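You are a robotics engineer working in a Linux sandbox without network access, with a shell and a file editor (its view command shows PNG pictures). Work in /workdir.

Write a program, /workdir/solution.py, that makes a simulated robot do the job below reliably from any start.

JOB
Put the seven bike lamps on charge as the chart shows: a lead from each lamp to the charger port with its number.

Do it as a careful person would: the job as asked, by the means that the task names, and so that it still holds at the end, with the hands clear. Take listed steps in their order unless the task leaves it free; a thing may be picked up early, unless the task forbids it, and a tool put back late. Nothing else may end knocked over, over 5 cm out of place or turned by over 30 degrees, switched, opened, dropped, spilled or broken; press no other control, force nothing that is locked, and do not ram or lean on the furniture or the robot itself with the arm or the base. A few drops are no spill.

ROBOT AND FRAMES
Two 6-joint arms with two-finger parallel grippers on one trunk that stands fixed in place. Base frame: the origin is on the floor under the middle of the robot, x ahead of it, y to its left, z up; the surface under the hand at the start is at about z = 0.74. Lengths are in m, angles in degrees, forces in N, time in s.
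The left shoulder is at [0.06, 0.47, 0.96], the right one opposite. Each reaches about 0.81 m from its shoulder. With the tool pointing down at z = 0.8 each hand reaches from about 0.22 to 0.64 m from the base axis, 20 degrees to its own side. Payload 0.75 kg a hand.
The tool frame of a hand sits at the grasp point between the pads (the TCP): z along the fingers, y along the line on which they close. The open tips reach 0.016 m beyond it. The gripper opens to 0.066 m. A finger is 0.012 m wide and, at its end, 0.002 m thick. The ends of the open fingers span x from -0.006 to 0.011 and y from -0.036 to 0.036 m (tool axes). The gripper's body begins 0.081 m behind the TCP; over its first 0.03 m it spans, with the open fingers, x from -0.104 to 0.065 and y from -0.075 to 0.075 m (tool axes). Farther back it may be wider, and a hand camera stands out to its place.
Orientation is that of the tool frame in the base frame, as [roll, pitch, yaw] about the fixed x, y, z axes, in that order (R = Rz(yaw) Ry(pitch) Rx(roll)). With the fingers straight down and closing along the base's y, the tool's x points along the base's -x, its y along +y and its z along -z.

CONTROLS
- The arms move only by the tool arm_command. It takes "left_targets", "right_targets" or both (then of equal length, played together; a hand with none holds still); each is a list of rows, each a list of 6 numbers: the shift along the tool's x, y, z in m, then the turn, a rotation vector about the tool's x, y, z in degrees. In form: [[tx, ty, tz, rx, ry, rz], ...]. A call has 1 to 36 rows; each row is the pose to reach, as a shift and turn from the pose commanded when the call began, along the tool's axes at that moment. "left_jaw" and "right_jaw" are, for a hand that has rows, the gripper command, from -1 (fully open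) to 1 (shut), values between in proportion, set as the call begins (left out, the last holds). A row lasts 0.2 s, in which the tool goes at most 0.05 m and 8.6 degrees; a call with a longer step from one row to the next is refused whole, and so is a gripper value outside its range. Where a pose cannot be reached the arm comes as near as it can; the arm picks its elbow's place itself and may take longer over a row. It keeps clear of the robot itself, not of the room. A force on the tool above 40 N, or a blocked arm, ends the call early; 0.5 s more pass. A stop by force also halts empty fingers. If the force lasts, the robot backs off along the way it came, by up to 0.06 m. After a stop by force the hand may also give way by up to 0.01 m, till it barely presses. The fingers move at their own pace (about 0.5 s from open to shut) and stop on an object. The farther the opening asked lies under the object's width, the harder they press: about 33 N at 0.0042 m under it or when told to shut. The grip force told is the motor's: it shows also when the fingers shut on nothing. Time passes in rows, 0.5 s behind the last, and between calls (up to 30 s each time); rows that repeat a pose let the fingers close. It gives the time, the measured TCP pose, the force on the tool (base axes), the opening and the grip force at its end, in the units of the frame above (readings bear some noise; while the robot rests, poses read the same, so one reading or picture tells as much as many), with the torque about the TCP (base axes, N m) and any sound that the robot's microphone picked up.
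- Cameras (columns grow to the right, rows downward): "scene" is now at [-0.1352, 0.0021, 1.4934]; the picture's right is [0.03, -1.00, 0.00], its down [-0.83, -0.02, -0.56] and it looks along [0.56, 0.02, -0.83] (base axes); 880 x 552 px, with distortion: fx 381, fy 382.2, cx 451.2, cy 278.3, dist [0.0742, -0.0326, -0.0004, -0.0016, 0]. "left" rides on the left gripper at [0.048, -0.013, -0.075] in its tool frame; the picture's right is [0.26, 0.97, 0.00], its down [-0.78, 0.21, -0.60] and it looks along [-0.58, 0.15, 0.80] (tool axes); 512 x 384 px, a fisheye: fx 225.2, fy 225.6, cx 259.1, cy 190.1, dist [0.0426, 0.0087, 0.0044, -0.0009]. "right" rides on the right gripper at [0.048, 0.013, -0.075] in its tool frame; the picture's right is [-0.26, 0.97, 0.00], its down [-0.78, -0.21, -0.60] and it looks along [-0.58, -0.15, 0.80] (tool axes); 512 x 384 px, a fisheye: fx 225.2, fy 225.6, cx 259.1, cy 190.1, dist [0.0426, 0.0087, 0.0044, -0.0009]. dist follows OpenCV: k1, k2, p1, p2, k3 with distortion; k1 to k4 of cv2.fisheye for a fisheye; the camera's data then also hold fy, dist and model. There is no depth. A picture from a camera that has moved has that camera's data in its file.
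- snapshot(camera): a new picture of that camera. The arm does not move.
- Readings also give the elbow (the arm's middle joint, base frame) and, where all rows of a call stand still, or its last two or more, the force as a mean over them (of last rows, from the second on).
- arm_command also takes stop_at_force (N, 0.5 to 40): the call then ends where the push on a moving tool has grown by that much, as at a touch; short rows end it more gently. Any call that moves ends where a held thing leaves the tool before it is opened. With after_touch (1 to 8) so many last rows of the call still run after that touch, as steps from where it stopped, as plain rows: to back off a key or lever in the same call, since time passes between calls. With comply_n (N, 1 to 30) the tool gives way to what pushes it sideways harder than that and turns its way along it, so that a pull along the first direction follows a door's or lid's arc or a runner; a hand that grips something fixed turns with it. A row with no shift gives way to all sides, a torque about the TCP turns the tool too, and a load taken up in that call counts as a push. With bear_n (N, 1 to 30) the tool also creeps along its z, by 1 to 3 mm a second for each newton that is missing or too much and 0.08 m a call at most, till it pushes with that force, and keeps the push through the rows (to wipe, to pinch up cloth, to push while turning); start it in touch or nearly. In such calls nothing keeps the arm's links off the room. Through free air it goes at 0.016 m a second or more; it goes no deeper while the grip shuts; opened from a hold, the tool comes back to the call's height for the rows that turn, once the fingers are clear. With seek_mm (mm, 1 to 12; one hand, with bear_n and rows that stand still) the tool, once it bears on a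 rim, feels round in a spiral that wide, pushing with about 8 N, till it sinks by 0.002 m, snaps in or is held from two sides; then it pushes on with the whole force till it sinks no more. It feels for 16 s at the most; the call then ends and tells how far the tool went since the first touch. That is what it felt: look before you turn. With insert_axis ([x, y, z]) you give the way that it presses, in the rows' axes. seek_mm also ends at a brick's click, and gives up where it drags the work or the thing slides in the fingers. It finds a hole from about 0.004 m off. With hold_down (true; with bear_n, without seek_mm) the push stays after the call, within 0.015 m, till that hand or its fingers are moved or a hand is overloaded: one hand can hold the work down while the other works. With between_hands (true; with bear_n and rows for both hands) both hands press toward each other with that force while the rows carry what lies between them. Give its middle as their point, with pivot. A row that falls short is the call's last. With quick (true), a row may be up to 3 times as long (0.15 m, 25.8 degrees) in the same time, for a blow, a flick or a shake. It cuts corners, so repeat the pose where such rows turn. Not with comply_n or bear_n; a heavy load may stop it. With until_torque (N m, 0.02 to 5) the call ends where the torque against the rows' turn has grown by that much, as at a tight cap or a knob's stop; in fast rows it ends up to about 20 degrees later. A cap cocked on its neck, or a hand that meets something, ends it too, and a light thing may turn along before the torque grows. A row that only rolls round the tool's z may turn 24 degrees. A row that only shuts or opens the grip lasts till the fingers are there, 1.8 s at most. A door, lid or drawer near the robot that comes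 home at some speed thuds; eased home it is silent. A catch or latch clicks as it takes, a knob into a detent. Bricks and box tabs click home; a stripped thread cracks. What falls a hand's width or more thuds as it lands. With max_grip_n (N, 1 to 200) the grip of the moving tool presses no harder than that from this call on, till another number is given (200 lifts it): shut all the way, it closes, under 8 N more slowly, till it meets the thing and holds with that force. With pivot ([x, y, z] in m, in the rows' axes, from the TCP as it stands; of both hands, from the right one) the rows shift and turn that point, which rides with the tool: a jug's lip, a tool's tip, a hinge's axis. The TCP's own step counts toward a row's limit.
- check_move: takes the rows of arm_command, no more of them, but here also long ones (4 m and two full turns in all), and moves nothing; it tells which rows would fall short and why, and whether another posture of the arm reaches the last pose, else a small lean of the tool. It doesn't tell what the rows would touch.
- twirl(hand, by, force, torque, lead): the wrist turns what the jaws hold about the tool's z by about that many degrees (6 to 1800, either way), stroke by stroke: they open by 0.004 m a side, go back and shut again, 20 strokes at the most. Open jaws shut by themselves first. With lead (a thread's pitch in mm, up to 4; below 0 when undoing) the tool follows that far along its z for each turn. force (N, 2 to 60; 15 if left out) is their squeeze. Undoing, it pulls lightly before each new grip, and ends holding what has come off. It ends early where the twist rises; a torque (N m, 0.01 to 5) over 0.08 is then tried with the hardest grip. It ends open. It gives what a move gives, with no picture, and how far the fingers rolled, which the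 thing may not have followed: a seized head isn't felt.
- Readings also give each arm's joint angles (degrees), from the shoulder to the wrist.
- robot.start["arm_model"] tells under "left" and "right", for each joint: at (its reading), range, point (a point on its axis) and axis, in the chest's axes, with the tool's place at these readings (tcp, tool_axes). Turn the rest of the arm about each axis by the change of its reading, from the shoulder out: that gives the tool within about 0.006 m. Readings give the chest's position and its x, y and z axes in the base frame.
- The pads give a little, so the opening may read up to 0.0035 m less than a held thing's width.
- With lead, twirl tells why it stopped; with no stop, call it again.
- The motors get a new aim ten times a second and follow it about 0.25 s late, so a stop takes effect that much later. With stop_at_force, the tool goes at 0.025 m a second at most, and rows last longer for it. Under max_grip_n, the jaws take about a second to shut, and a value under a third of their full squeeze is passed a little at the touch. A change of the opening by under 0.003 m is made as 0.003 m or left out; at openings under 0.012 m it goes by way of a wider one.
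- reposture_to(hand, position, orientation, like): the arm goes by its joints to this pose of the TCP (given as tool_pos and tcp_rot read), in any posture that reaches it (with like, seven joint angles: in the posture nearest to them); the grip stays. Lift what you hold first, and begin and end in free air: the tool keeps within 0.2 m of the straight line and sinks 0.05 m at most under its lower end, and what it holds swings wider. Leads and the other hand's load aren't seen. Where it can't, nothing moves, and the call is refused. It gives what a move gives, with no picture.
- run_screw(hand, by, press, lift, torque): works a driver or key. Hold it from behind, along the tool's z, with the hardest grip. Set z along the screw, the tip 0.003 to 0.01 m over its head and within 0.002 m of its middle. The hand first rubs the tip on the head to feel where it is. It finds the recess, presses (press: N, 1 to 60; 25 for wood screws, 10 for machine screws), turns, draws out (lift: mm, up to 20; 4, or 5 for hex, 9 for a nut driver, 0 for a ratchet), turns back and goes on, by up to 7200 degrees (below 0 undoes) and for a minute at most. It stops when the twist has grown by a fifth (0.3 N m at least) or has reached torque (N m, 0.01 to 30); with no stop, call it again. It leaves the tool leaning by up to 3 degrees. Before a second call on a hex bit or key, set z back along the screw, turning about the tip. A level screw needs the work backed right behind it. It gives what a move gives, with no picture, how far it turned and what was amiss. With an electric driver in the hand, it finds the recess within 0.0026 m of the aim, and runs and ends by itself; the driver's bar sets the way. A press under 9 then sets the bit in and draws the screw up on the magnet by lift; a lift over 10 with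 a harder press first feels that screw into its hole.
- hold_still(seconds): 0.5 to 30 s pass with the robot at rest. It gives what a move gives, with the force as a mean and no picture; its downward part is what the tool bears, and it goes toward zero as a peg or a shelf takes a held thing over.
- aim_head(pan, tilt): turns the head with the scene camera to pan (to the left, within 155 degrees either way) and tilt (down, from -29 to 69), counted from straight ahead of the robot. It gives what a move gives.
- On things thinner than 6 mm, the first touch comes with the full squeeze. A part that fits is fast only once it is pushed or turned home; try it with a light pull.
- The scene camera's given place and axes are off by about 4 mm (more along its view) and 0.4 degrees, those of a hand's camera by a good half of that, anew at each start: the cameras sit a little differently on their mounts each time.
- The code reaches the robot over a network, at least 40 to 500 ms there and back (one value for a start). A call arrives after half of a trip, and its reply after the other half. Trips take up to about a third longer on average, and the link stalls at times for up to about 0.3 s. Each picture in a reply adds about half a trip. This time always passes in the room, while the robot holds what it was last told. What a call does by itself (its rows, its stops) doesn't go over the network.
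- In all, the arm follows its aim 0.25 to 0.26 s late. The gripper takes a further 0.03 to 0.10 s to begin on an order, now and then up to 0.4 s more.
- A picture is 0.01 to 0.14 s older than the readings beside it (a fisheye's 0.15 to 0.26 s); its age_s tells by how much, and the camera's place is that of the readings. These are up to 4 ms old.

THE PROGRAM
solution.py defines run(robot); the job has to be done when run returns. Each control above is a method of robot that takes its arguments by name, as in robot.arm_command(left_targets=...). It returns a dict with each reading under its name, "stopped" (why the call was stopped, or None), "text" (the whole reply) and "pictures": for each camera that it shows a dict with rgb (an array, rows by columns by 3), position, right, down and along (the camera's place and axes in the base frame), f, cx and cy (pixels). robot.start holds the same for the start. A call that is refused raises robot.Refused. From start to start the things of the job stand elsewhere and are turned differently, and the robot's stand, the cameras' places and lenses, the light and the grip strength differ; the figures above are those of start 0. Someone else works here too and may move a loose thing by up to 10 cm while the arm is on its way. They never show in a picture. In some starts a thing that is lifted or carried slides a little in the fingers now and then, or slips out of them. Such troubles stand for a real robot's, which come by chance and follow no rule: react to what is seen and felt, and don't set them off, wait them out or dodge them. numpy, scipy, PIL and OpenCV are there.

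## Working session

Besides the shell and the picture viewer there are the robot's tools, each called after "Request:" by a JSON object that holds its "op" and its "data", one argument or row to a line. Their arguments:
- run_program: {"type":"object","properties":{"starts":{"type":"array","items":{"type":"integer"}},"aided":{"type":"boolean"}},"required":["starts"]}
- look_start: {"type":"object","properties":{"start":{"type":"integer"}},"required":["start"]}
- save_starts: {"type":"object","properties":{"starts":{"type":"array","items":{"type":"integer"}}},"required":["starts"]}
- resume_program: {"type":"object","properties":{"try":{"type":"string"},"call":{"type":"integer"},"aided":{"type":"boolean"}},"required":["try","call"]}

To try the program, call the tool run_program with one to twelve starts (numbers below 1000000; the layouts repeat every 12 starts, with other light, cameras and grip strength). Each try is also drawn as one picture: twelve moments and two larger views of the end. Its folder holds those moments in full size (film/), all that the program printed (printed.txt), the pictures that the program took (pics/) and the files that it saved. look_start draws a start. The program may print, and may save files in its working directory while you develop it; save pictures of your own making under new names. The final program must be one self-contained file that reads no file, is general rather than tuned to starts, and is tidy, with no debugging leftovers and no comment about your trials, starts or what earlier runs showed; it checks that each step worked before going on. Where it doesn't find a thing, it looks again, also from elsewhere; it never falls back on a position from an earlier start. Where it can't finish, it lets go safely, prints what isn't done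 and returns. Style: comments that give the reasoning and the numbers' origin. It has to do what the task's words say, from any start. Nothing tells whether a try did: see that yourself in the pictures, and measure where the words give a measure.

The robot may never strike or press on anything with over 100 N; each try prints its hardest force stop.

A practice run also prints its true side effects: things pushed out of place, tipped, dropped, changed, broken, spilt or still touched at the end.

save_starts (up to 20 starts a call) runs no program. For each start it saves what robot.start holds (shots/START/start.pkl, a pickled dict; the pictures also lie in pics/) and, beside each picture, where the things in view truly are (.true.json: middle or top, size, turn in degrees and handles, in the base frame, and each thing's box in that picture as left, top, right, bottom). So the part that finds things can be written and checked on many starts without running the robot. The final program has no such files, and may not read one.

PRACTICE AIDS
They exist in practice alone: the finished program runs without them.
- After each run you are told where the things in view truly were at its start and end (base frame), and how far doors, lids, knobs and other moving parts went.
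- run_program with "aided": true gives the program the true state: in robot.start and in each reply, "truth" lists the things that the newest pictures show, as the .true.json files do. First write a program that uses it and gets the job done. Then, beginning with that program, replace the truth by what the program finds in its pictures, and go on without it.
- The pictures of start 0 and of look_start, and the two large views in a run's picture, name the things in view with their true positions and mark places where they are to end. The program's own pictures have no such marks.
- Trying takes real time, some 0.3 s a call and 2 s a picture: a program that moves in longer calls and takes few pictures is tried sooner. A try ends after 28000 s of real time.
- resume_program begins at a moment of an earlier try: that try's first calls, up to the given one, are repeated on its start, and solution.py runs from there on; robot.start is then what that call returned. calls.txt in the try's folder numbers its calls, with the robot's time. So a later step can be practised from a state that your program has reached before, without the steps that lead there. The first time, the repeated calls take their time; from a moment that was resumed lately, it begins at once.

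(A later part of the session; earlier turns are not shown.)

```bash
cd /workdir; cat src/7_track.py; sed -n 1,330p src/8_job.py
```

```text
# ---------------------------------------------------------------- which plug is which
class Plug:
    def __init__(self, kind, place):
        self.kind, self.place = kind, place
        self.partner = self.socket = None
        self.dragged = self.snapped = self.seated = False
        self.misses = 0
        self.roll, self.odd_gap = 40, 0

def apart(a, b):
    """How far a plug has moved between two places; a turn counts by what it moves its ends."""
    return np.linalg.norm(a[:2] - b[:2]) + 0.02 * np.radians(abs(wrap(a[2] - b[2])))

def doubt(credit):
    return 25 * max(0.78 - credit, 0)

def pair_up(found):
    """The leads as they were laid out, each with its two plugs side by side: [(wide, lamp end)], and whether all are sure."""
    leads, sure = [], True
    for wide, end, count in ((BLACK_WIDE, ROUND, 4), (WHITE_WIDE, SMALL, 3)):
        wides, ends = (sorted((one for one in found if one[0] is kind), key=lambda one: -one[2])[:count + 2] for kind in (wide, end))
        cost = np.array([[apart(a[1], b[1]) / 0.015 + doubt(a[2]) + doubt(b[2]) for b in ends] for a in wides]).reshape(len(wides), len(ends))
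        pairs = sorted(zip(*linear_sum_assignment(cost.clip(max=25))), key=lambda pair: cost[pair])[:count]
        sure &= len(pairs) == count and all(cost[pair] < 7 for pair in pairs)
        for i, j in pairs:
            a, b = Plug(*wides[i][:2]), Plug(*ends[j][:2])
            a.partner, b.partner = b, a
            leads.append((a, b))
    return leads, sure

def in_view(camera, plug):
    p, R = lying(plug.kind, plug.place)
    ends = p + np.outer([-0.03, 0, 0.025], R[:, 0])
    return np.linalg.norm((p - camera.p)[:2]) < 0.8 * (camera.p[2] - TABLE) and camera.sample(ends[None], camera.clear).min() > 0.5

def identify(plugs, found, cameras):
    """The likeliest match of the plugs on the table to those seen: {plug: (place, credit)}."""
    matched = {}
    for kind in KINDS:
        mine, seen = [plug for plug in plugs if plug.kind is kind], [one for one in found if one[0] is kind]
        cost = np.full((len(mine), len(seen) + len(mine)), 1e3)
        for i, plug in enumerate(mine):
            for j, (_, place, credit) in enumerate(seen):
                d = apart(plug.place, place)
                moved = 1 + 1.2 * np.log1p(d / 0.01) + d / 0.1 if plug.dragged else 2 * np.log1p(d / 0.004) + d / 0.05
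                cost[i, j] = moved - 5 * np.exp(-(d / 0.006) ** 2) + doubt(credit) - np.clip(50 * (credit - 0.62), 0, 10)
            cost[i, len(seen) + i] = 9 if any(in_view(camera, plug) for camera in cameras) else 1.5
        matched.update({mine[i]: seen[j][1:] for i, j in zip(*linear_sum_assignment(cost)) if j < len(seen)})
    return matched

def covered(place, span, face):
    """How far (above 0) a loose plug lies within the loop of a lead that is plugged in at the two y of `span`."""
    inside = min(place[1] - min(span), max(span) - place[1])
    return inside + 0.025 - 0.4 * max(face - 0.06 - place[0], 0)

def plan(leads, spans, face):
    """Leads of one colour in the order to take them, each with its lamp; `spans` holds each lamp's (y of port, y of lamp)."""
    def cost(lead, lamp, others, later):
        span, places = spans[lamp], [plug.place for other in others for plug in other]
        depths = np.array([covered(place, span, face) for place in places])
        cramped = np.array([1 + (abs(place[1]) < abs(np.mean(span))) for place in places])
        barred = sum(min(span) < y < max(span) for other in later for y in spans[other])
        ways = np.abs([plug.place[1] - y for plug, y in zip(lead, span)]).clip(max=0.3)
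        return (cramped * np.clip(depths / 0.02, 0, 1)) @ (1 + depths / 0.1) + 0.2 * barred + 10 * ways @ ways + 1.5 * len(others) * (ways.max() == 0.3)

    @functools.cache
    def best(leads, lamps):
        ways = [(cost(lead, lamp, leads - {lead}, lamps - {lamp}), (lead, lamp), best(leads - {lead}, lamps - {lamp})) for lead in leads for lamp in lamps]
        return min(((now + later, [step] + steps) for now, step, (later, steps) in ways), key=lambda way: way[0], default=(0, []))
    return best(frozenset(leads), frozenset(spans))[1]
# ---------------------------------------------------------------- the job
class GiveUp(Exception):
    pass

CABLE = 0.37
PATIENCE = 2800
Grip = collections.namedtuple('Grip', 'toe opening lean backward')

def grip_pose(p, heading, grip):
    """The tool's pose with the fingers' heels level with the underside of a plug whose middle is over `p`."""
    R = attitude(wrap(heading + 180 * grip.backward), grip.lean)
    toe = p + heading_vector(heading) * grip.toe
    return np.r_[(toe - R @ TOE)[:2], p[2] - (R @ HEEL)[2]], R

def tip_of(plug, held):
    return held[0] + held[1] @ plug.kind.tip

def on_table(place):
    return np.array([place[0], place[1], TABLE])

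class Job:
    def __init__(self, robot):
        self.robot = robot
        self.hands = left, right = Hand(robot, 'left'), Hand(robot, 'right')
        self.leads, self.ports = [], None
        X, Y = np.meshgrid(np.arange(0.2, 0.6, 2 * MM), np.arange(-0.5, 0.62, 2 * MM), indexing='ij')
        self.floor, self.busy = np.stack([X, Y, np.full_like(X, TABLE + 2 * MM)], -1), np.full(X.shape, 0.08, np.float32)

    # ---- looking
    def plugs(self):
        return [plug for lead in self.leads for plug in lead]

    def seated(self):
        return [plug for plug in self.plugs() if plug.seated]

    def seat(self, socket):
        """The pose of a plug's middle when it is home."""
        return self.station.world(MARKS[socket] - [BODY / 2 + 0.5 * MM, 0, 0]), self.station.R

    def use(self, hand):
        for other in self.hands:
            if other is not hand:
                other.park()
        return hand

    def look(self, hand, skip=(), least=1):
        return hand.look(self.station, [plug.socket for plug in self.seated()] + list(skip), least)

    def find_station(self):
        for hand in self.hands:
            hand.park()
        for tilt in (None, 48, 62):
            if tilt:
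                self.robot.aim_head(pan=0, tilt=tilt)
            self.station, score = find_station(Camera(self.robot.snapshot(camera='scene')['pictures']['scene']))
            log('station', self.station.origin * 1000, self.station.heading, score)  #DEV
            if score > 2.5:
                self.numbers = Numbers(self.station)
                return
        raise GiveUp('the charger and the lamps were not found')

    def calibrate(self, hand):
        """Learn this arm's errors from close views of the charger's and the lamps' marks."""
        self.use(hand)
        hand.model.see_fingers(Camera(self.robot.start['pictures'][hand.side]), self.robot.start[hand.side + '_finger_gap'])
        views = [(-0.05, 0.11, 0.115, -10, 40), (-0.055, 0.02, 0.085, -10, 42), (-0.03, 0.25, 0.13, 0, 12), (-0.07, 0.07, 0.12, -15, 38)]
        marks = 0
        for number, (x, y, z, heading, lean) in enumerate(views + views):
            hand.move((self.station.world([x, hand.sign * y, z]), attitude(self.station.heading + hand.sign * heading, lean)), gap=OPEN)
            self.numbers.see(self.look(hand, least=2 if marks else 9))
            marks += len(hand.marks)
            log('calibrate', hand.side, len(hand.marks))  #DEV
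            if number >= 2 and marks >= 28:
                return
        raise GiveUp(f'the {hand.side} hand could not make out the charger')

    def from_above(self, x, y, height):
        """A picture with the table's point (x, y) in the band that the fingers leave open."""
        def views(hand):
            for lean, aside in itertools.product((0, 6, 12, 18), np.arange(0, 0.3, 0.03)):
                R = attitude(-15 * hand.sign, lean)
                eye = np.array([x - (height + 0.075) * np.tan(np.radians(6.5 + lean)), y + hand.sign * aside, TABLE + height + 0.075])
                pose = eye - R @ hand.model.mount_p, R
                yield hand.strain(*pose) + lean / 10 + aside / 0.04 + 2.5 * hand.parked, hand, pose
        _, hand, pose = min((view for hand in self.hands for view in views(hand)), key=lambda view: view[0])
        self.use(hand).move(pose, gap=OPEN)
        return self.look(hand)

    def look_down(self, x, y, height=0.19):
        """A picture from above, and the loose plugs in it."""
        camera = self.from_above(x, y, height)
        self.numbers.see(camera)
        near = np.linalg.norm((self.floor - camera.p)[..., :2], axis=-1) < height + 0.075
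        self.busy = np.where(near & (camera.sample(self.floor, camera.clear) > 0.99), camera.sample(self.floor, clutter(camera)), self.busy)
        free = copy.copy(camera)
        for plug in self.seated():
            free.clear = free.clear * (1 - cover(camera, plug.kind.solids[:1], *self.seat(plug.socket), 1))
        found = find_plugs(free, self.station)
        log('view', '%.3f %.3f' % (x, y), ' '.join('%s(%.0f,%.0f,%.0f)%.2f' % (k.name[0] + k.name[-1], p[0] * 1e3, p[1] * 1e3, p[2], c) for k, p, c in found if c > 0.6))  #DEV
        return free, found

    def sweep(self):
        """Viewpoints that between them show all of the table in front of the station."""
        x, y = self.station.origin[:2]
        return [(x - back, y + side * aside, height) for back, height, asides in ((0.15, 0.19, (0.07, 0.21, 0.35)), (0.07, 0.13, (0.05, 0.15, 0.25, 0.35)), (0.24, 0.19, (0.1, 0.3)))
                for side in (1, -1) for aside in asides]

    def survey(self):
        found = []
        for hand, asides in zip(self.hands[::-1], ((-0.29, -0.19, -0.06), (0.33, 0.21, 0.07))):
            self.calibrate(hand)
            for aside in asides:
                found += self.look_down(*self.station.world([-0.085, aside, 0])[:2])[1]
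        for view in self.sweep():
            if pair_up(distinct(found))[1]:
                break
            found += self.look_down(*view)[1]
        self.leads = pair_up(distinct(found))[0]
        for height in (0.15, 0.19):
            for lamp in self.numbers.read()[1]:
                self.look_down(*self.station.world(LAMPS[lamp] - [0.06, 0, 0])[:2], height)
        self.ports, doubtful = self.numbers.read()
        log('ports', self.ports + 1, 'leads', [(a.kind.name, a.place[:2] * 1000, b.place[:2] * 1000) for a, b in self.leads])  #DEV
        if doubtful:
            raise GiveUp("the lamps' numbers could not be read")

    def locate(self, plug):
        """Find a plug afresh, with all those of its kind that it could be taken for."""
        loose = [other for other in self.plugs() if not other.seated]
        wanted = [other for other in loose if other.kind is plug.kind and np.linalg.norm(other.place[:2] - plug.place[:2]) < 0.17]
        x, y = plug.place[:2]
        x = min(x, self.station.origin[0] - 0.06)
        views = [(x, y, 0.19), (x - 0.07, y, 0.19), (x, y + 0.09, 0.14), (x, y - 0.09, 0.14)]
        views += sorted(self.sweep(), key=lambda view: np.hypot(view[0] - x, view[1] - y))
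        found, cameras = [], []
        for number, view in enumerate(views):
            camera, more = self.look_down(*view)
            found, cameras = distinct(found + more), cameras + [camera]
            matched = identify(loose, found, cameras)
            credits = {other: matched[other][1] if other in matched else 0 for other in wanted}
            if min(credits.values()) > (0.68 if number < 1 else 0.6) or (number >= 3 and credits[plug] > 0.55):
                break
        for other, (place, credit) in matched.items():
            if credit > 0.68 or other in wanted:
                if apart(place, other.place) > 0.006: log('   moved', other.kind.name, other.place * [1e3, 1e3, 1], place * [1e3, 1e3, 1])  #DEV
                other.place, other.dragged = place, False
        return plug in matched

    # ---- taking hold
    def blocked(self, p, R, opening):
        """Whether the gripper, coming down to this pose, would meet the station or a plug that is in it."""
        corners = [np.vstack([a, (a[:, None] + a[None]).reshape(-1, 3) / 2]) for a in finger_solids(opening)]
        body = np.array(list(itertools.product((-0.104, 0, 0.065), (-0.075, 0, 0.075), [-0.078])))
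        x, y, z = self.station.local(p + np.vstack(corners + [body]) @ R.T).T
        hit = (x > -3 * MM) & (z < 0.072)
        for plug in self.seated():
            hit |= (x > -0.042) & (np.abs(y - MARKS[plug.socket, 1]) < 0.011) & (z < MARKS[plug.socket, 2] + 0.008)
        return hit.any()

    def holding(self, socket, lean):
        """About the tool's pose when it holds a plug home in this socket."""
        p, _ = self.seat(socket)
        return grip_pose(p - 5 * MM * UP, self.station.heading, Grip(7 * MM, 0, lean, False))

    def hand_for(self, socket):
        return min(self.hands, key=lambda hand: min(hand.strain(*self.holding(socket, lean)) for lean in (14, 20, 26)))

    def lean_for(self, hand, kind, place, socket):
        """The cost and the lean of the best grip that serves both to take a plug from `place` and to put it in."""
        def cost(lean):
            opening = kind.width + 9 * MM
            p, R = grip_pose(on_table(place), place[2], Grip(5 * MM, opening, lean, False))
            total = ((lean - 16) / 9) ** 2 + 0.6 * hand.strain(p, R) + hand.strain(*self.holding(socket, lean))
            return total if np.isinf(total) or not self.blocked(p, R, opening) else np.inf
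        return min((cost(lean), lean) for lean in range(12, 29, 2))

    def hover(self, hand, plug, grip):
        """Look at a plug from just over it. Gives the picture, or None if the plug is no longer there."""
        p, R = grip_pose(on_table(plug.place), plug.place[2], grip)
        back = R[:, 0] * [1, 1, 0]
        self.use(hand).move((p + 0.085 * UP + 0.025 * back, R), (p + 0.03 * UP + 0.004 * back, R), gap=plug.kind.width + 14 * MM)
        camera = self.look(hand)
        place, match = max((fit_lying(camera, plug.kind, plug.place, (s * MM, s * MM, 2 * s), 9) for s in (1.5, 3.5)), key=lambda fit: fit[1])
        log('hover', hand.side, plug.kind.name, grip, 'match %.2f' % match, (place - plug.place) * [1e3, 1e3, 1], 'at', place * [1e3, 1e3, 1], hand.marks)  #DEV
        if match > 0.5:
            plug.place = place
            return camera
        self.rise(hand)

    def clearest(self, camera, plug, grips):
        """Of `grips` (best first) the one whose fingers come down clear of cables, and how much is still in their way."""
        p, R = lying(plug.kind, plug.place)
        others = clutter(camera) * (1 - cover(camera, plug.kind.solids + [plug.kind.nose, drum((-29, 5), (-42, 9))], p, R, 3))
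        def in_the_way(grip):
            along = grip.toe + np.arange(-1, 15) * MM * (1 if grip.backward else -1)
            across = np.arange(2 * MM, grip.opening / 2 + 3.5 * MM, MM)
            spots = np.array(list(itertools.product(along, np.r_[across, -across], (2 * MM, 6 * MM)))) - [0, 0, plug.kind.height / 2]
            if self.blocked(*grip_pose(on_table(plug.place), plug.place[2], grip), grip.opening):
                return np.inf
            return camera.sample((p + spots @ R.T)[None], others).sum() / 2
        amounts = np.array([in_the_way(grip) for grip in grips])
        best = np.argmin(np.maximum(amounts, 3) + 0.4 * np.arange(len(grips)))
        log('   clear', amounts, grips[best])  #DEV
        return grips[best], amounts[best]

    def take(self, hand, plug, grip):
        """Grip a plug. Gives its pose in tool axes, or None, with the hand raised again, if the fingers missed it."""
        kind = plug.kind
        p, R = grip_pose(on_table(plug.place), plug.place[2], grip)
        hand.move((p + 0.014 * UP, R), gap=grip.opening, step=0.01)
        hand.move((p - 3 * MM * UP, R), step=0.005, free=False)
        hand.grip(0.0)
        hand.snapped = plug.snapped = False
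        at, axes = hand.pose()
        log('take', 'off', R.T @ (at - p) * 1000, 'dz %.1f' % ((at - p)[2] * 1000), 'gap %.1f' % (hand.gap() * 1000))  #DEV
        if not 1.5 * MM < hand.gap() < kind.width + 3.5 * MM:
            self.let_go(hand, grip.opening)
            return None
        height = (at + axes @ HEEL)[2] - TABLE
        middle = lying(kind, plug.place)[0]
        held = axes.T @ (middle - at + UP * (height if height < 2 * MM else 0)) * [1, 0, 1]
        lean = np.degrees(np.arctan2(axes[2, 0], axes[2, 2])) % 360 - 180
        plug.partner.dragged = plug.dragged = True
        return held, attitude(0, lean).T @ turn('z', 180 * grip.backward)

    def route(self, hand, plug, goal, tow_to=None):
        """The way for a plug just gripped: back from under any cable on its nose, up, and across to behind the pose `goal`."""
        (p, R), (to, R_to) = hand.pose(), goal
        back = -heading_vector(plug.place[2])
        poses = [(p + 0.012 * UP + 0.02 * back, R)]
        if tow_to is not None and not plug.partner.seated and abs(to[1] - plug.partner.place[1]) > CABLE:
            lane = self.station.origin[0] - 0.225
            return poses + [(np.array([lane, p[1], TABLE + 0.07]), R), (np.array([lane, tow_to, TABLE + 0.07]), R_to), (np.array([to[0] - 0.02, to[1], TABLE + 0.08]), R_to)]
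        high = TABLE + np.clip(0.06 + 0.4 * np.linalg.norm((to - p)[:2]), 0.09, 0.15)
        return poses + [(np.r_[(p + 0.025 * back)[:2], high], R), (np.array([to[0] - 0.025, to[1], high]), R_to)]

    def carry(self, hand, plug, poses):
        """Gives whether the plug came along all the way. A loose other end trails after it."""
        arrived = hand.move(*poses, step=0.03)
        plug.place = np.r_[hand.pose()[0][:2], plug.place[2]]
        for p, _ in poses if arrived and not plug.partner.seated else ():
            trail = plug.partner.place[:2] - (p[:2] - [0.04, 0])
            if np.linalg.norm(trail) > CABLE + 0.02:
                plug.partner.place = np.r_[plug.partner.place[:2] - trail * (1 - (CABLE + 0.02) / np.linalg.norm(trail)), np.degrees(np.arctan2(trail[1], trail[0]))]
        return arrived and hand.gap() > 1.5 * MM

    def rise(self, hand):
        p, R = hand.pose()
        hand.move((np.r_[p[:2], max(p[2], TABLE + 0.10)], R))

    def let_go(self, hand, opening):
        hand.grip(opening)
        p, R = hand.pose()
        hand.move((p - 0.03 * R[:, 2], R), (np.r_[(p - 0.03 * R[:, 2])[:2], max(p[2] + 0.03, TABLE + 0.10)], R))

    def free_spot(self, hand, plug, grip, wish):
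        """A clear place that `hand` can lay the plug at: near `wish`, or without one where it can best be taken for its socket."""
        busy = self.busy.copy()
        for other in self.plugs():
            if other is not plug and not other.seated:
                busy[np.linalg.norm(self.floor[..., :2] - other.place[:2], axis=-1) < 0.02] = 1
        busy[np.linalg.norm(self.floor[..., :2] - plug.place[:2], axis=-1) < 0.025] *= 0.4
        crowd = cv2.blur(busy, (17, 23)) + cv2.blur(busy, (31, 41))
        anchor, side = plug.partner.place, np.sign(MARKS[plug.socket, 1] - MARKS[plug.partner.socket, 1])
        keep_side = not plug.partner.seated and side * (plug.place[1] - anchor[1]) > 0
        twins = [other.place for other in self.plugs() if other is not plug and other.kind is plug.kind and not other.seated]
        spots = []
        for i, j in itertools.product(range(50, 131, 6), range(35, 530, 6)):
            x, y = self.floor[i, j, :2]
            step = np.hypot(x - plug.place[0], y - plug.place[1])
            cost = 25 * crowd[i, j] + 100 * max(x - self.station.origin[0] + 0.08, 0) + 100 * keep_side * max(0.04 - side * (y - anchor[1]), 0) \
                + 60 * plug.partner.seated * max(np.hypot(x - anchor[0], y - anchor[1]) - 0.28, 0) \
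                + sum(60 * max(0.07 - np.hypot(x - twin[0], y - twin[1]), 0) for twin in twins) \
                + (8 * step + 100 * max(0.03 - step, 0) if wish is None else np.hypot(25 * (x - wish[0]), 90 * (y - wish[1])))
            spots += [(cost + abs(swing) / 12, np.array([x, y, self.station.heading + swing])) for swing in (0, 35, -35, 70, -70)]
        best, taker = (np.inf, plug.place), self.hand_for(plug.socket)
        for cost, place in sorted(spots, key=lambda spot: spot[0]):
            if cost >= best[0]:
                break
            cost += 0.5 * hand.strain(*grip_pose(on_table(place), place[2], grip))
            for swing in (0, 30, -30) if wish is None else ():
                if cost < best[0]:
                    cost += 0.6 * min(self.lean_for(taker, plug.kind, place + [0.01, 0, swing], plug.socket)[0], 25)
            if cost < best[0]:
                best = cost, place
        log('spot', '%.1f' % best[0], best[1] * [1e3, 1e3, 1], wish)  #DEV
        return best[1]

    def tipping(self, hand, plug, grip):
        """The roll with which to let go of a flat plug that was gripped on its edge or across its corners, so that it falls flat."""
        kind, gap = plug.kind, hand.gap()
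        if kind is ROUND or grip.toe < -BODY / 2 or gap < kind.height - 2 * MM or kind.fits(gap):
            return 0
        if abs(gap - plug.odd_gap) < 1.2 * MM:
            plug.roll = -plug.roll
        plug.odd_gap = gap
        log('   tip', plug.roll)  #DEV
        return plug.roll

    def lay_down(self, hand, plug, grip, wish=None):
        """Set the held plug down at a free spot, or, if it snags on the way there, under the hand."""
        if hand.gap() > 1.5 * MM:
            roll, place = self.tipping(hand, plug, grip), self.free_spot(hand, plug, grip, wish)
            p, R = grip_pose(on_table(place), place[2], grip)
            if self.carry(hand, plug, self.route(hand, plug, (p, R), p[1] if wish is None else None) + [(p + 0.02 * UP, R)]):
                plug.place = place
            else:
                at, R = hand.pose()
                p, roll = np.array([min(at[0], self.station.origin[0] - 0.07), at[1], p[2]]), 0
            if hand.gap() > 1.5 * MM:
                middle = np.r_[p[:2], TABLE + plug.kind.height / 2]
                for roll in (roll, -roll, 0):
                    tipped = from_rotvec(roll * heading_vector(place[2]))
                    pose = middle + tipped @ (p - middle) + (9 if roll else 1) * MM * UP, tipped @ R
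                    if np.isfinite(hand.strain(*pose)):
                        break
                hand.move(pose, step=0.006, free=False)
        self.let_go(hand, min(max(hand.gap(), plug.kind.height) + 8 * MM, OPEN))
        plug.dragged = True
        self.robot.snapshot(camera='scene')  #DEV

    def shift(self, plug, wish=None):
        """Move a plug that is out of its hand's reach, hemmed in or under a cable to a better place. Gives whether it was gripped."""
        log('-- shift', plug.kind.name, wish)  #DEV
        kind, options = plug.kind, []
        for hand, lean, backward in itertools.product(self.hands, (10, 18, 26, 34), (False, True)):
            for toe in (5 * MM, -14 * MM, -35 * MM):
                grip = Grip(toe - 10 * MM * backward, kind.width + 9 * MM, lean, backward)
                p, R = grip_pose(on_table(plug.place), plug.place[2], grip)
                if not self.blocked(p, R, grip.opening):
```

```bash
cd /workdir; sed -n 331,700p src/8_job.py
```

```text
                    there = 0 if wish is None else min(hand.strain(*grip_pose(on_table(wish), self.station.heading, grip)), 10)
                    options.append((hand.strain(p, R) + there + ((lean - 22) / 12) ** 2 + 6 * backward + (5 * MM - toe) / (8 * MM), hand, grip))
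        cost, hand, grip = min(options, key=lambda option: option[0], default=(np.inf, None, None))
        if np.isinf(cost):
            raise GiveUp(f'a {kind.name} plug lies out of reach')
        camera = self.hover(hand, plug, grip)
        if camera is None:
            return False
        toes = [5, 11, -1, 16, -14, -24, -35]
        toes = toes[plug.misses % 7:] + toes[:plug.misses % 7]
        grips = [grip._replace(toe=(toe - 10 * grip.backward) * MM, opening=kind.width + more * MM) for toe in toes for more in (14, 9, 5)]
        grip = self.clearest(camera, plug, grips)[0]
        if self.take(hand, plug, grip) is None:
            plug.misses += 1
            return False
        self.lay_down(hand, plug, grip, wish)
        return True

    # ---- plugging in
    def sight(self, hand, plug, held):
        """Where the plug sits in the fingers now, or None if it has left them. Black on black shows nothing new."""
        if hand.gap() < plug.kind.width - 4 * MM:
            return None
        camera = self.look(hand, skip=[plug.socket] if self.miss(hand.pose(), plug, held)[0] < 0.016 else []).placed(*hand.model.mount())
        fit = fit_held(camera, plug.kind, held, [1.2, 0.3, 0.5, 2.5, 0.7])
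        for spread, least in (([3, 0.3, 1.5, 7, 1], 0.6), ([6, 0.3, 3, 15, 1], 0.69)):
            if fit[1] < 0.68:
                wider = fit_held(camera, plug.kind, held, spread)
                fit = wider if wider[1] > max(fit[1] + 0.06, least) else fit
        held = fit[0] if fit[1] > 0.5 else held
        log('  see', self.miss(hand.pose(), plug, held) * 1000, hand.marks, 't', hand.reply['time'])  #DEV
        return held

    def miss(self, pose, plug, held):
        """From the plug's tip to the socket's mouth, in the station's axes, with the tool at `pose`."""
        return MARKS[plug.socket] - self.station.local(pose[0] + pose[1] @ tip_of(plug, held))

    def facing(self, plug, held, offset, pitch=0, yaw=0):
        """The tool's pose with the plug square to the station, its tip at `offset` (station's axes) from the socket."""
        R = self.station.R @ turn('y', pitch) @ turn('z', yaw) @ held[1].T
        return self.station.world(MARKS[plug.socket] + offset) - R @ tip_of(plug, held), R

    def offer(self, hand, plug, held, aim):
        """Bring the tip from the standoff to `aim`. Gives the plug's pose in the fingers, or None if it has left them."""
        def creep(back, gain):
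            miss = self.miss(hand.pose(), plug, held) + aim
            hand.creep(self.station.R @ np.r_[miss[0] - back, gain * miss[1:]])
        hand.move(self.facing(plug, held, aim + [-0.034, 0, 0.004]), self.facing(plug, held, aim + [-0.022, 0, 0]), step=0.01)
        held = self.sight(hand, plug, held)
        if held is None or np.isinf(hand.strain(*self.facing(plug, held, aim))):
            return None
        hand.move(self.facing(plug, held, aim + [-0.011, 0, 0]), step=0.003)
        creep(4 * MM, 0.8)
        creep(0, 0.6)
        held = self.sight(hand, plug, held)
        if held is not None and np.abs(self.miss(hand.pose(), plug, held) + aim).max() > 1.5 * MM:
            creep(0, 0.8)
            log('   again', self.miss(hand.pose(), plug, held) * 1000)  #DEV
        return held

    def push_home(self, hand, plug, held):
        """Drive the plug in along the socket's axis, wobbling it about its tip so that it cannot jam, harder while it goes on in line."""
        inward, tip, home = self.station.inward, tip_of(plug, held), plug.kind.tongue + MM
        for force, wobble in ((12, 2), (16, 3), (20, 4), (24, 3)):
            depth, *aside = -self.miss(hand.pose(), plug, held)
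            depth, aside = min(depth, home), np.clip(aside, -0.7 * MM, 0.7 * MM)
            steps = [(self.facing(plug, held, [depth, *aside]), force * k / 3) for k in (1, 2, 3)]
            for turns in np.arange(1, 15) / 7:
                pitch, yaw = wobble * np.sin(2 * np.pi * turns), 0.75 * wobble * np.cos(2 * np.pi * turns)
                eased = force > 16 and 0.9 < turns < 1.2
                steps.append((self.facing(plug, held, [depth + (home - depth) * min(turns, 1), *aside], pitch, yaw), 0 if eased else force))
            hand.press(tip, inward, steps + [(self.facing(plug, held, [home, *aside]), force)] * 2)
            miss = self.miss(hand.pose(), plug, held)
            log('  DRIVE', force, 'snap' if hand.snapped else 'no', miss * 1000, hand.reply[hand.side + '_wrist_force'])  #DEV
            if not hand.reply['stopped']:
                hand.press(tip, inward, [(hand.pose(), 0)] * 3)
            if hand.snapped or miss[0] > -3 * MM or np.abs(miss[1:]).max() > 4 * MM:
                return

    def withdraw(self, hand, plug, held):
        """Draw the tip clear of the socket, pulling harder only while it sticks."""
        for force in (1, 6, 12, 18, 24, 32):
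            if self.miss(hand.pose(), plug, held)[0] > 3 * MM:
                break
            p, R = hand.pose()
            hand.press(tip_of(plug, held), -self.station.inward, [((p - k * 8 * MM * self.station.inward, R), k * force) for k in (0.25, 0.5, 0.75, 1, 1)])
            log('  pull', force, self.miss(hand.pose(), plug, held) * 1000)  #DEV

    def insert(self, hand, plug, held):
        """Carry the held plug to its socket and put it in. Gives whether it sits deep enough to be let go."""
        inward, standoff = self.station.inward, self.facing(plug, held, [-0.045, 0, 0.014])
        here, there = self.span((plug, plug.partner))
        if not self.carry(hand, plug, self.route(hand, plug, standoff, there + 0.31 * np.sign(here - there)) + [standoff]):
            return False
        ways = [(False, 1.2 if plug.kind is ROUND else 1.7, 0.5), (True, 2.3, 0.3), (False, 0.7, 1.2), (True, 1.5, -0.6)]
        if VAR['seek'] and plug.socket >= 7: ways = [ways[k] for k in (1, 0, 3, 2)]  #DEV
        for seek, aside, up in ways:
            held = self.offer(hand, plug, held, np.array([-2, hand.sign * aside, up]) * MM)
            if held is None:
                return False
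            t0 = hand.reply['time']  #DEV
            miss = self.miss(hand.bear(inward, 14, seek_mm=3) if seek else hand.bear(inward, 6, rows=9), plug, held)
            log('  SEEK' if seek else '  PROBE', 'snap' if hand.snapped else 'no', miss * 1000, '%.1fs' % (hand.reply['time'] - t0))  #DEV
            if not hand.snapped and abs(miss[1]) < 1.5 * MM and (miss[0] < -2.3 * MM or plug.kind is not ROUND and abs(miss[2]) < 1.9 * MM):
                held = self.sight(hand, plug, held) if seek else held
                if held is None:
                    return False
                self.push_home(hand, plug, held)
            if hand.snapped:
                return True
            held = self.sight(hand, plug, held)
            if held is None:
                return False
            miss = self.miss(hand.pose(), plug, held)
            if -miss[0] > max(plug.kind.tongue - 5 * MM, 3 * MM) and abs(miss[1]) < 1.5 * MM and abs(miss[2]) < 6 * MM:
                return True
            self.withdraw(hand, plug, held)
        return False

    def sitting(self, camera, plug):
        """How far the plug stands out of its socket, or None if the picture does not show its outline there."""
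        def pose(x):
            R = self.station.R @ turn('y', x[3]) @ turn('z', x[4])
            return self.station.world(MARKS[plug.socket] + [0, x[1] * MM, x[2] * MM]) - R[:, 0] * (BODY / 2 + x[0] * MM), R
        x, match = max((fit_plug(camera, plug.kind, pose, [out, 0, 0, -1, 0], [1.8, 1, 0.3, 1.5, 2], 10) for out in (1, 4.5)), key=lambda fit: fit[1])
        log('  sitting', plug.kind.name, plug.socket, 'match %.2f' % match, x)  #DEV
        return x[0] * MM if match > 0.5 else None

    def empty(self, camera, socket):
        """Whether the picture shows the socket's bare mouth."""
        marks = dark_marks(camera, self.station, 0.006)
        near = np.linalg.norm(marks[:, :2] - camera.project(self.station.world(MARKS[socket])), axis=1) < 4
        return bool((near & (marks[:, 2] > 0.7 * MARK_SIZE[socket, 0])).any())

    def release(self, hand, plug):
        """Let go of a plug that is in its socket and lift the fingers straight off it."""
        hand.grip(plug.kind.width + 7 * MM)
        p, R = hand.pose()
        hand.move((p + 0.02 * UP - 0.002 * self.station.inward, R), (p + 0.04 * UP, R), step=0.012)
        plug.place = np.r_[self.seat(plug.socket)[0][:2], self.station.heading]
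        plug.snapped = hand.snapped

    def finish(self, hand, plug, grip):
        """From just over a plug left in its socket: see that it is home, else grip it afresh, free of any cant, and push."""
        for pushes in range(4):
            camera = self.look(hand, skip=[plug.socket])
            out = self.sitting(camera, plug)
            if out is None and self.empty(camera, plug.socket):
                break
            if (plug.snapped and (out is None or out < 2.5 * MM)) or (pushes and out is not None and out < MM):
                plug.seated = True
                break
            middle = self.seat(plug.socket)[0] - (4 * MM if out is None else out) * self.station.inward
            p, R = grip_pose(middle - UP * plug.kind.height / 2, self.station.heading, grip)
            hand.snapped = False
            hand.move((p + 0.014 * UP, R), step=0.01)
            hand.move((p, R), step=0.004, free=False)
            hand.grip(0.0)
            p, R = hand.pose()
            held = R.T @ (middle - p) * [1, 0, 1], R.T @ self.station.R
            log('  regrip gap %.1f' % (hand.gap() * 1000), held[0] * 1000)  #DEV
            if hand.gap() > plug.kind.height - 2 * MM and not hand.snapped:
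                if pushes == 3:
                    self.withdraw(hand, plug, held)
                    self.back_out(hand, plug, grip)
                    return
                self.push_home(hand, plug, held)
            missed = hand.gap() < plug.kind.height - 2 * MM
            self.release(hand, plug)
            if missed and out is None:
                break
        self.rise(hand)

    def revisit(self, plug):
        hand = self.use(self.hand_for(plug.socket))
        lean = min((14, 20, 26), key=lambda lean: hand.strain(*self.holding(plug.socket, lean)))
        p, R = self.holding(plug.socket, lean)
        hand.move((p + 0.09 * UP, R), (p + 0.04 * UP, R), gap=plug.kind.width + 7 * MM)
        self.finish(hand, plug, Grip(7 * MM, plug.kind.width + 7 * MM, lean, False))

    def back_out(self, hand, plug, grip):
        plug.place = np.r_[hand.pose()[0][:2], self.station.heading]
        self.lay_down(hand, plug, grip)

    def find(self, plug):
        if not self.locate(plug):
            raise GiveUp(f'a {plug.kind.name} plug was not found again')

    def late(self):
        return max(hand.reply['time'] for hand in self.hands) > PATIENCE

    def span(self, lead):
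        return [self.seat(plug.socket)[0][1] for plug in lead]

    def move_to(self, plug, wish):
        for _ in range(3):
            self.find(plug)
            if np.linalg.norm(plug.place[:2] - wish) < 0.012 or self.shift(plug, wish):
                return

    def make_room(self, lead):
        """Move aside the loose leads that this one would come to lie on, each without crossing its two ends the wrong way."""
        face = self.station.origin[0]
        for other in sorted(self.leads, key=lambda other: -other[0].kind.white - other[0].place[1]):
            waits = other[0].kind.white and not lead[0].kind.white
            span = [y for black in self.leads if not black[0].kind.white for y in self.span(black)] if waits else self.span(lead)
            if other is lead or any(plug.seated for plug in other) or max(covered(plug.place, span, face) for plug in other) < 0.008:
                continue
            y = np.mean([plug.place[1] for plug in other])
            stray = waits and y > min(span) + 0.08
            side = 1 if stray or y > np.mean(span) else -1
            inner, outer = sorted(other, key=lambda plug: side * MARKS[plug.socket, 1])
            stays = not stray and covered(inner.place, span, face) < 0
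            edge = inner.place[1] if stays else side * (max(side * end for end in span) + (0.095 if stray else 0.035))
            log('ROOM', other[0].kind.name, 'stray' if stray else '', side, edge, [plug.place * [1e3, 1e3, 1] for plug in other])  #DEV
            for plug, wish in ((outer, edge + side * 0.045), (inner, edge)):
                if side * (wish - plug.place[1]) > 0.012:
                    self.move_to(plug, np.array([face - 0.115 if stray else min(plug.place[0], face - 0.09), wish]))

    def connect(self, plug):
        kind, hand = plug.kind, self.hand_for(plug.socket)
        for attempt in range(8):
            log('== connect', kind.name, 'socket', plug.socket, 'attempt', attempt, 't', max(h.reply['time'] for h in self.hands), 'real', dev.real())  #DEV
            if dev.real() > LIMIT: raise dev.Stop()  #DEV
            if self.late():
                raise GiveUp('it has taken too long')
            if any(hand.popped for hand in self.hands):
                self.check()
            self.find(plug)
            cost, lean = self.lean_for(hand, kind, plug.place, plug.socket)
            log('lean', cost, lean)  #DEV
            if cost > 12:
                self.shift(plug)
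                continue
            toe = 8 * MM - 0.025 * np.tan(np.radians(max(19 - lean, 0)))
            grips = [Grip(toe - back * MM, kind.width + more * MM, lean, False) for back in (0, 3, 6) for more in (14, 9, 5)]
            camera = self.hover(hand, plug, grips[0])
            if camera is None:
                continue
            grip, in_the_way = self.clearest(camera, plug, grips)
            if in_the_way > 15 and (attempt % 3 < 2 or np.isinf(in_the_way)):
                self.shift(plug)
                continue
            held = self.take(hand, plug, grip)
            if held is None:
                plug.misses += 1
                if plug.misses % 2 == 0:
                    self.shift(plug)
            elif not kind.fits(hand.gap()):
                self.lay_down(hand, plug, grip)
            elif self.insert(hand, plug, held):
                self.release(hand, plug)
                self.finish(hand, plug, grip)
            else:
                may_stick = hand.gap() < kind.width - 4 * MM and self.miss(hand.pose(), plug, held)[0] < 0.04
                self.back_out(hand, plug, grip)
                if may_stick:
                    self.revisit(plug)
            if plug.seated:
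                self.robot.snapshot(camera='scene')  #DEV
                return
        raise GiveUp(f'a {kind.name} plug would not go in')

    def check(self):
        """Look over all the plugs that were put in, and go back to any that does not plainly sit home."""
        log('CHECK')  #DEV
        for hand in self.hands:
            hand.popped = False
        due = sorted(self.seated(), key=lambda plug: plug.place[1])
        doubtful = []
        while due:
            x, y = due[0].place[:2]
            camera = self.from_above(x - 0.02, y + 0.033, 0.13)
            while due and due[0].place[1] < y + 0.07:
                plug = due.pop(0)
                out = self.sitting(camera, plug)
                if out is None or out > 3 * MM:
                    doubtful.append(plug)
        for plug in doubtful:
            log('DOUBTFUL', plug.kind.name, plug.socket)  #DEV
            plug.seated, plug.dragged = False, True
            self.revisit(plug)

    def next_lead(self, tried):
        """Share the lamps out among the leads not yet begun, and give the lead to take now: black ones first."""
        begun = [lead for lead in self.leads if any(plug.seated for plug in lead)]
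        queue = list(begun)
        for white, lamps in ((False, range(4)), (True, range(4, 7))):
            spans = {lamp: (self.seat(self.ports[lamp])[0][1], self.seat(7 + lamp)[0][1]) for lamp in lamps if all(end.socket != 7 + lamp for _, end in begun)}
            for lead, lamp in plan([lead for lead in self.leads if lead not in begun and lead[0].kind.white == white], spans, self.station.origin[0]):
                lead[0].socket, lead[1].socket = self.ports[lamp], 7 + lamp
                queue.append(lead)
        log('plan', [(lead[0].kind.name[0], round(float(lead[0].place[1]), 2), int(lead[0].socket) + 1) for lead in queue[len(begun):]])  #DEV
        return next((lead for lead in queue if lead not in tried and not all(plug.seated for plug in lead)), None)

    def in_order(self, lead):
        """The loose ends of a lead in the order to put them in."""
        def cost(plug):
            aside = self.seat(plug.socket)[0][1] - plug.partner.place[1]
            crosses = aside * (MARKS[plug.socket, 1] - MARKS[plug.partner.socket, 1]) < 0
            return max(0.09 - abs(aside), 0) / 0.03 + max(abs(aside) - 0.26, 0) / 0.05 + 20 * (crosses and plug.kind.white) + 0.3 * (plug is lead[1])
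        return sorted((plug for plug in lead if not plug.seated), key=cost)

    def work(self):
        self.find_station()
        self.survey()
        for _ in range(3):
            tried = []
            for lead in iter(lambda: self.next_lead(tried), None):
                tried.append(lead)
                try:
                    if not self.late():
                        self.make_room(lead)
                    for plug in self.in_order(lead):
                        self.connect(plug)
                except GiveUp as reason:
                    print('A lead is put off:', reason)
                    log('PUT OFF', reason)  #DEV
            self.check()
            if len(self.seated()) == 14 or self.late():
                return

    def leave(self):
        """Put down whatever a hand still holds, and draw both hands clear."""
        for hand in self.hands:
            if hand.shut:
                p, R = hand.pose()
                clear = np.array([min(p[0], self.station.origin[0] - 0.07), p[1], p[2]])
                if not hand.snapped:
                    hand.move((clear, R), (np.r_[clear[:2], TABLE + 0.018], R), step=0.01, free=False)
                self.let_go(hand, min(hand.gap() + 8 * MM, OPEN))
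            hand.park()

    def report(self):
        done = {lead[0].socket + 1 for lead in self.leads if all(plug.seated for plug in lead)}
        left = [str(number) for number in range(1, 8) if number not in done]
        print(f'Not done: lamp {", ".join(left)} not on charge.' if left else 'All seven lamps are on charge.')

def run(robot):
    robot = dev.begin(robot)  #DEV
    job = Job(robot)
    try:
        job.work()
    except dev.Stop: print('time cap')  #DEV
    except Exception as reason:
        print('Stopped:', reason)
        import traceback; log(traceback.format_exc()); print(traceback.format_exc()[-600:])  #DEV
    job.leave()
    job.report()
    print('sim', int(max(h.reply['time'] for h in job.hands)), VAR, 'real', dev.real())  #DEV
    log('END', len(job.seated()), 'sim', int(max(h.reply['time'] for h in job.hands)), 'real', dev.real())  #DEV
    robot.snapshot(camera='scene')  #DEV
```

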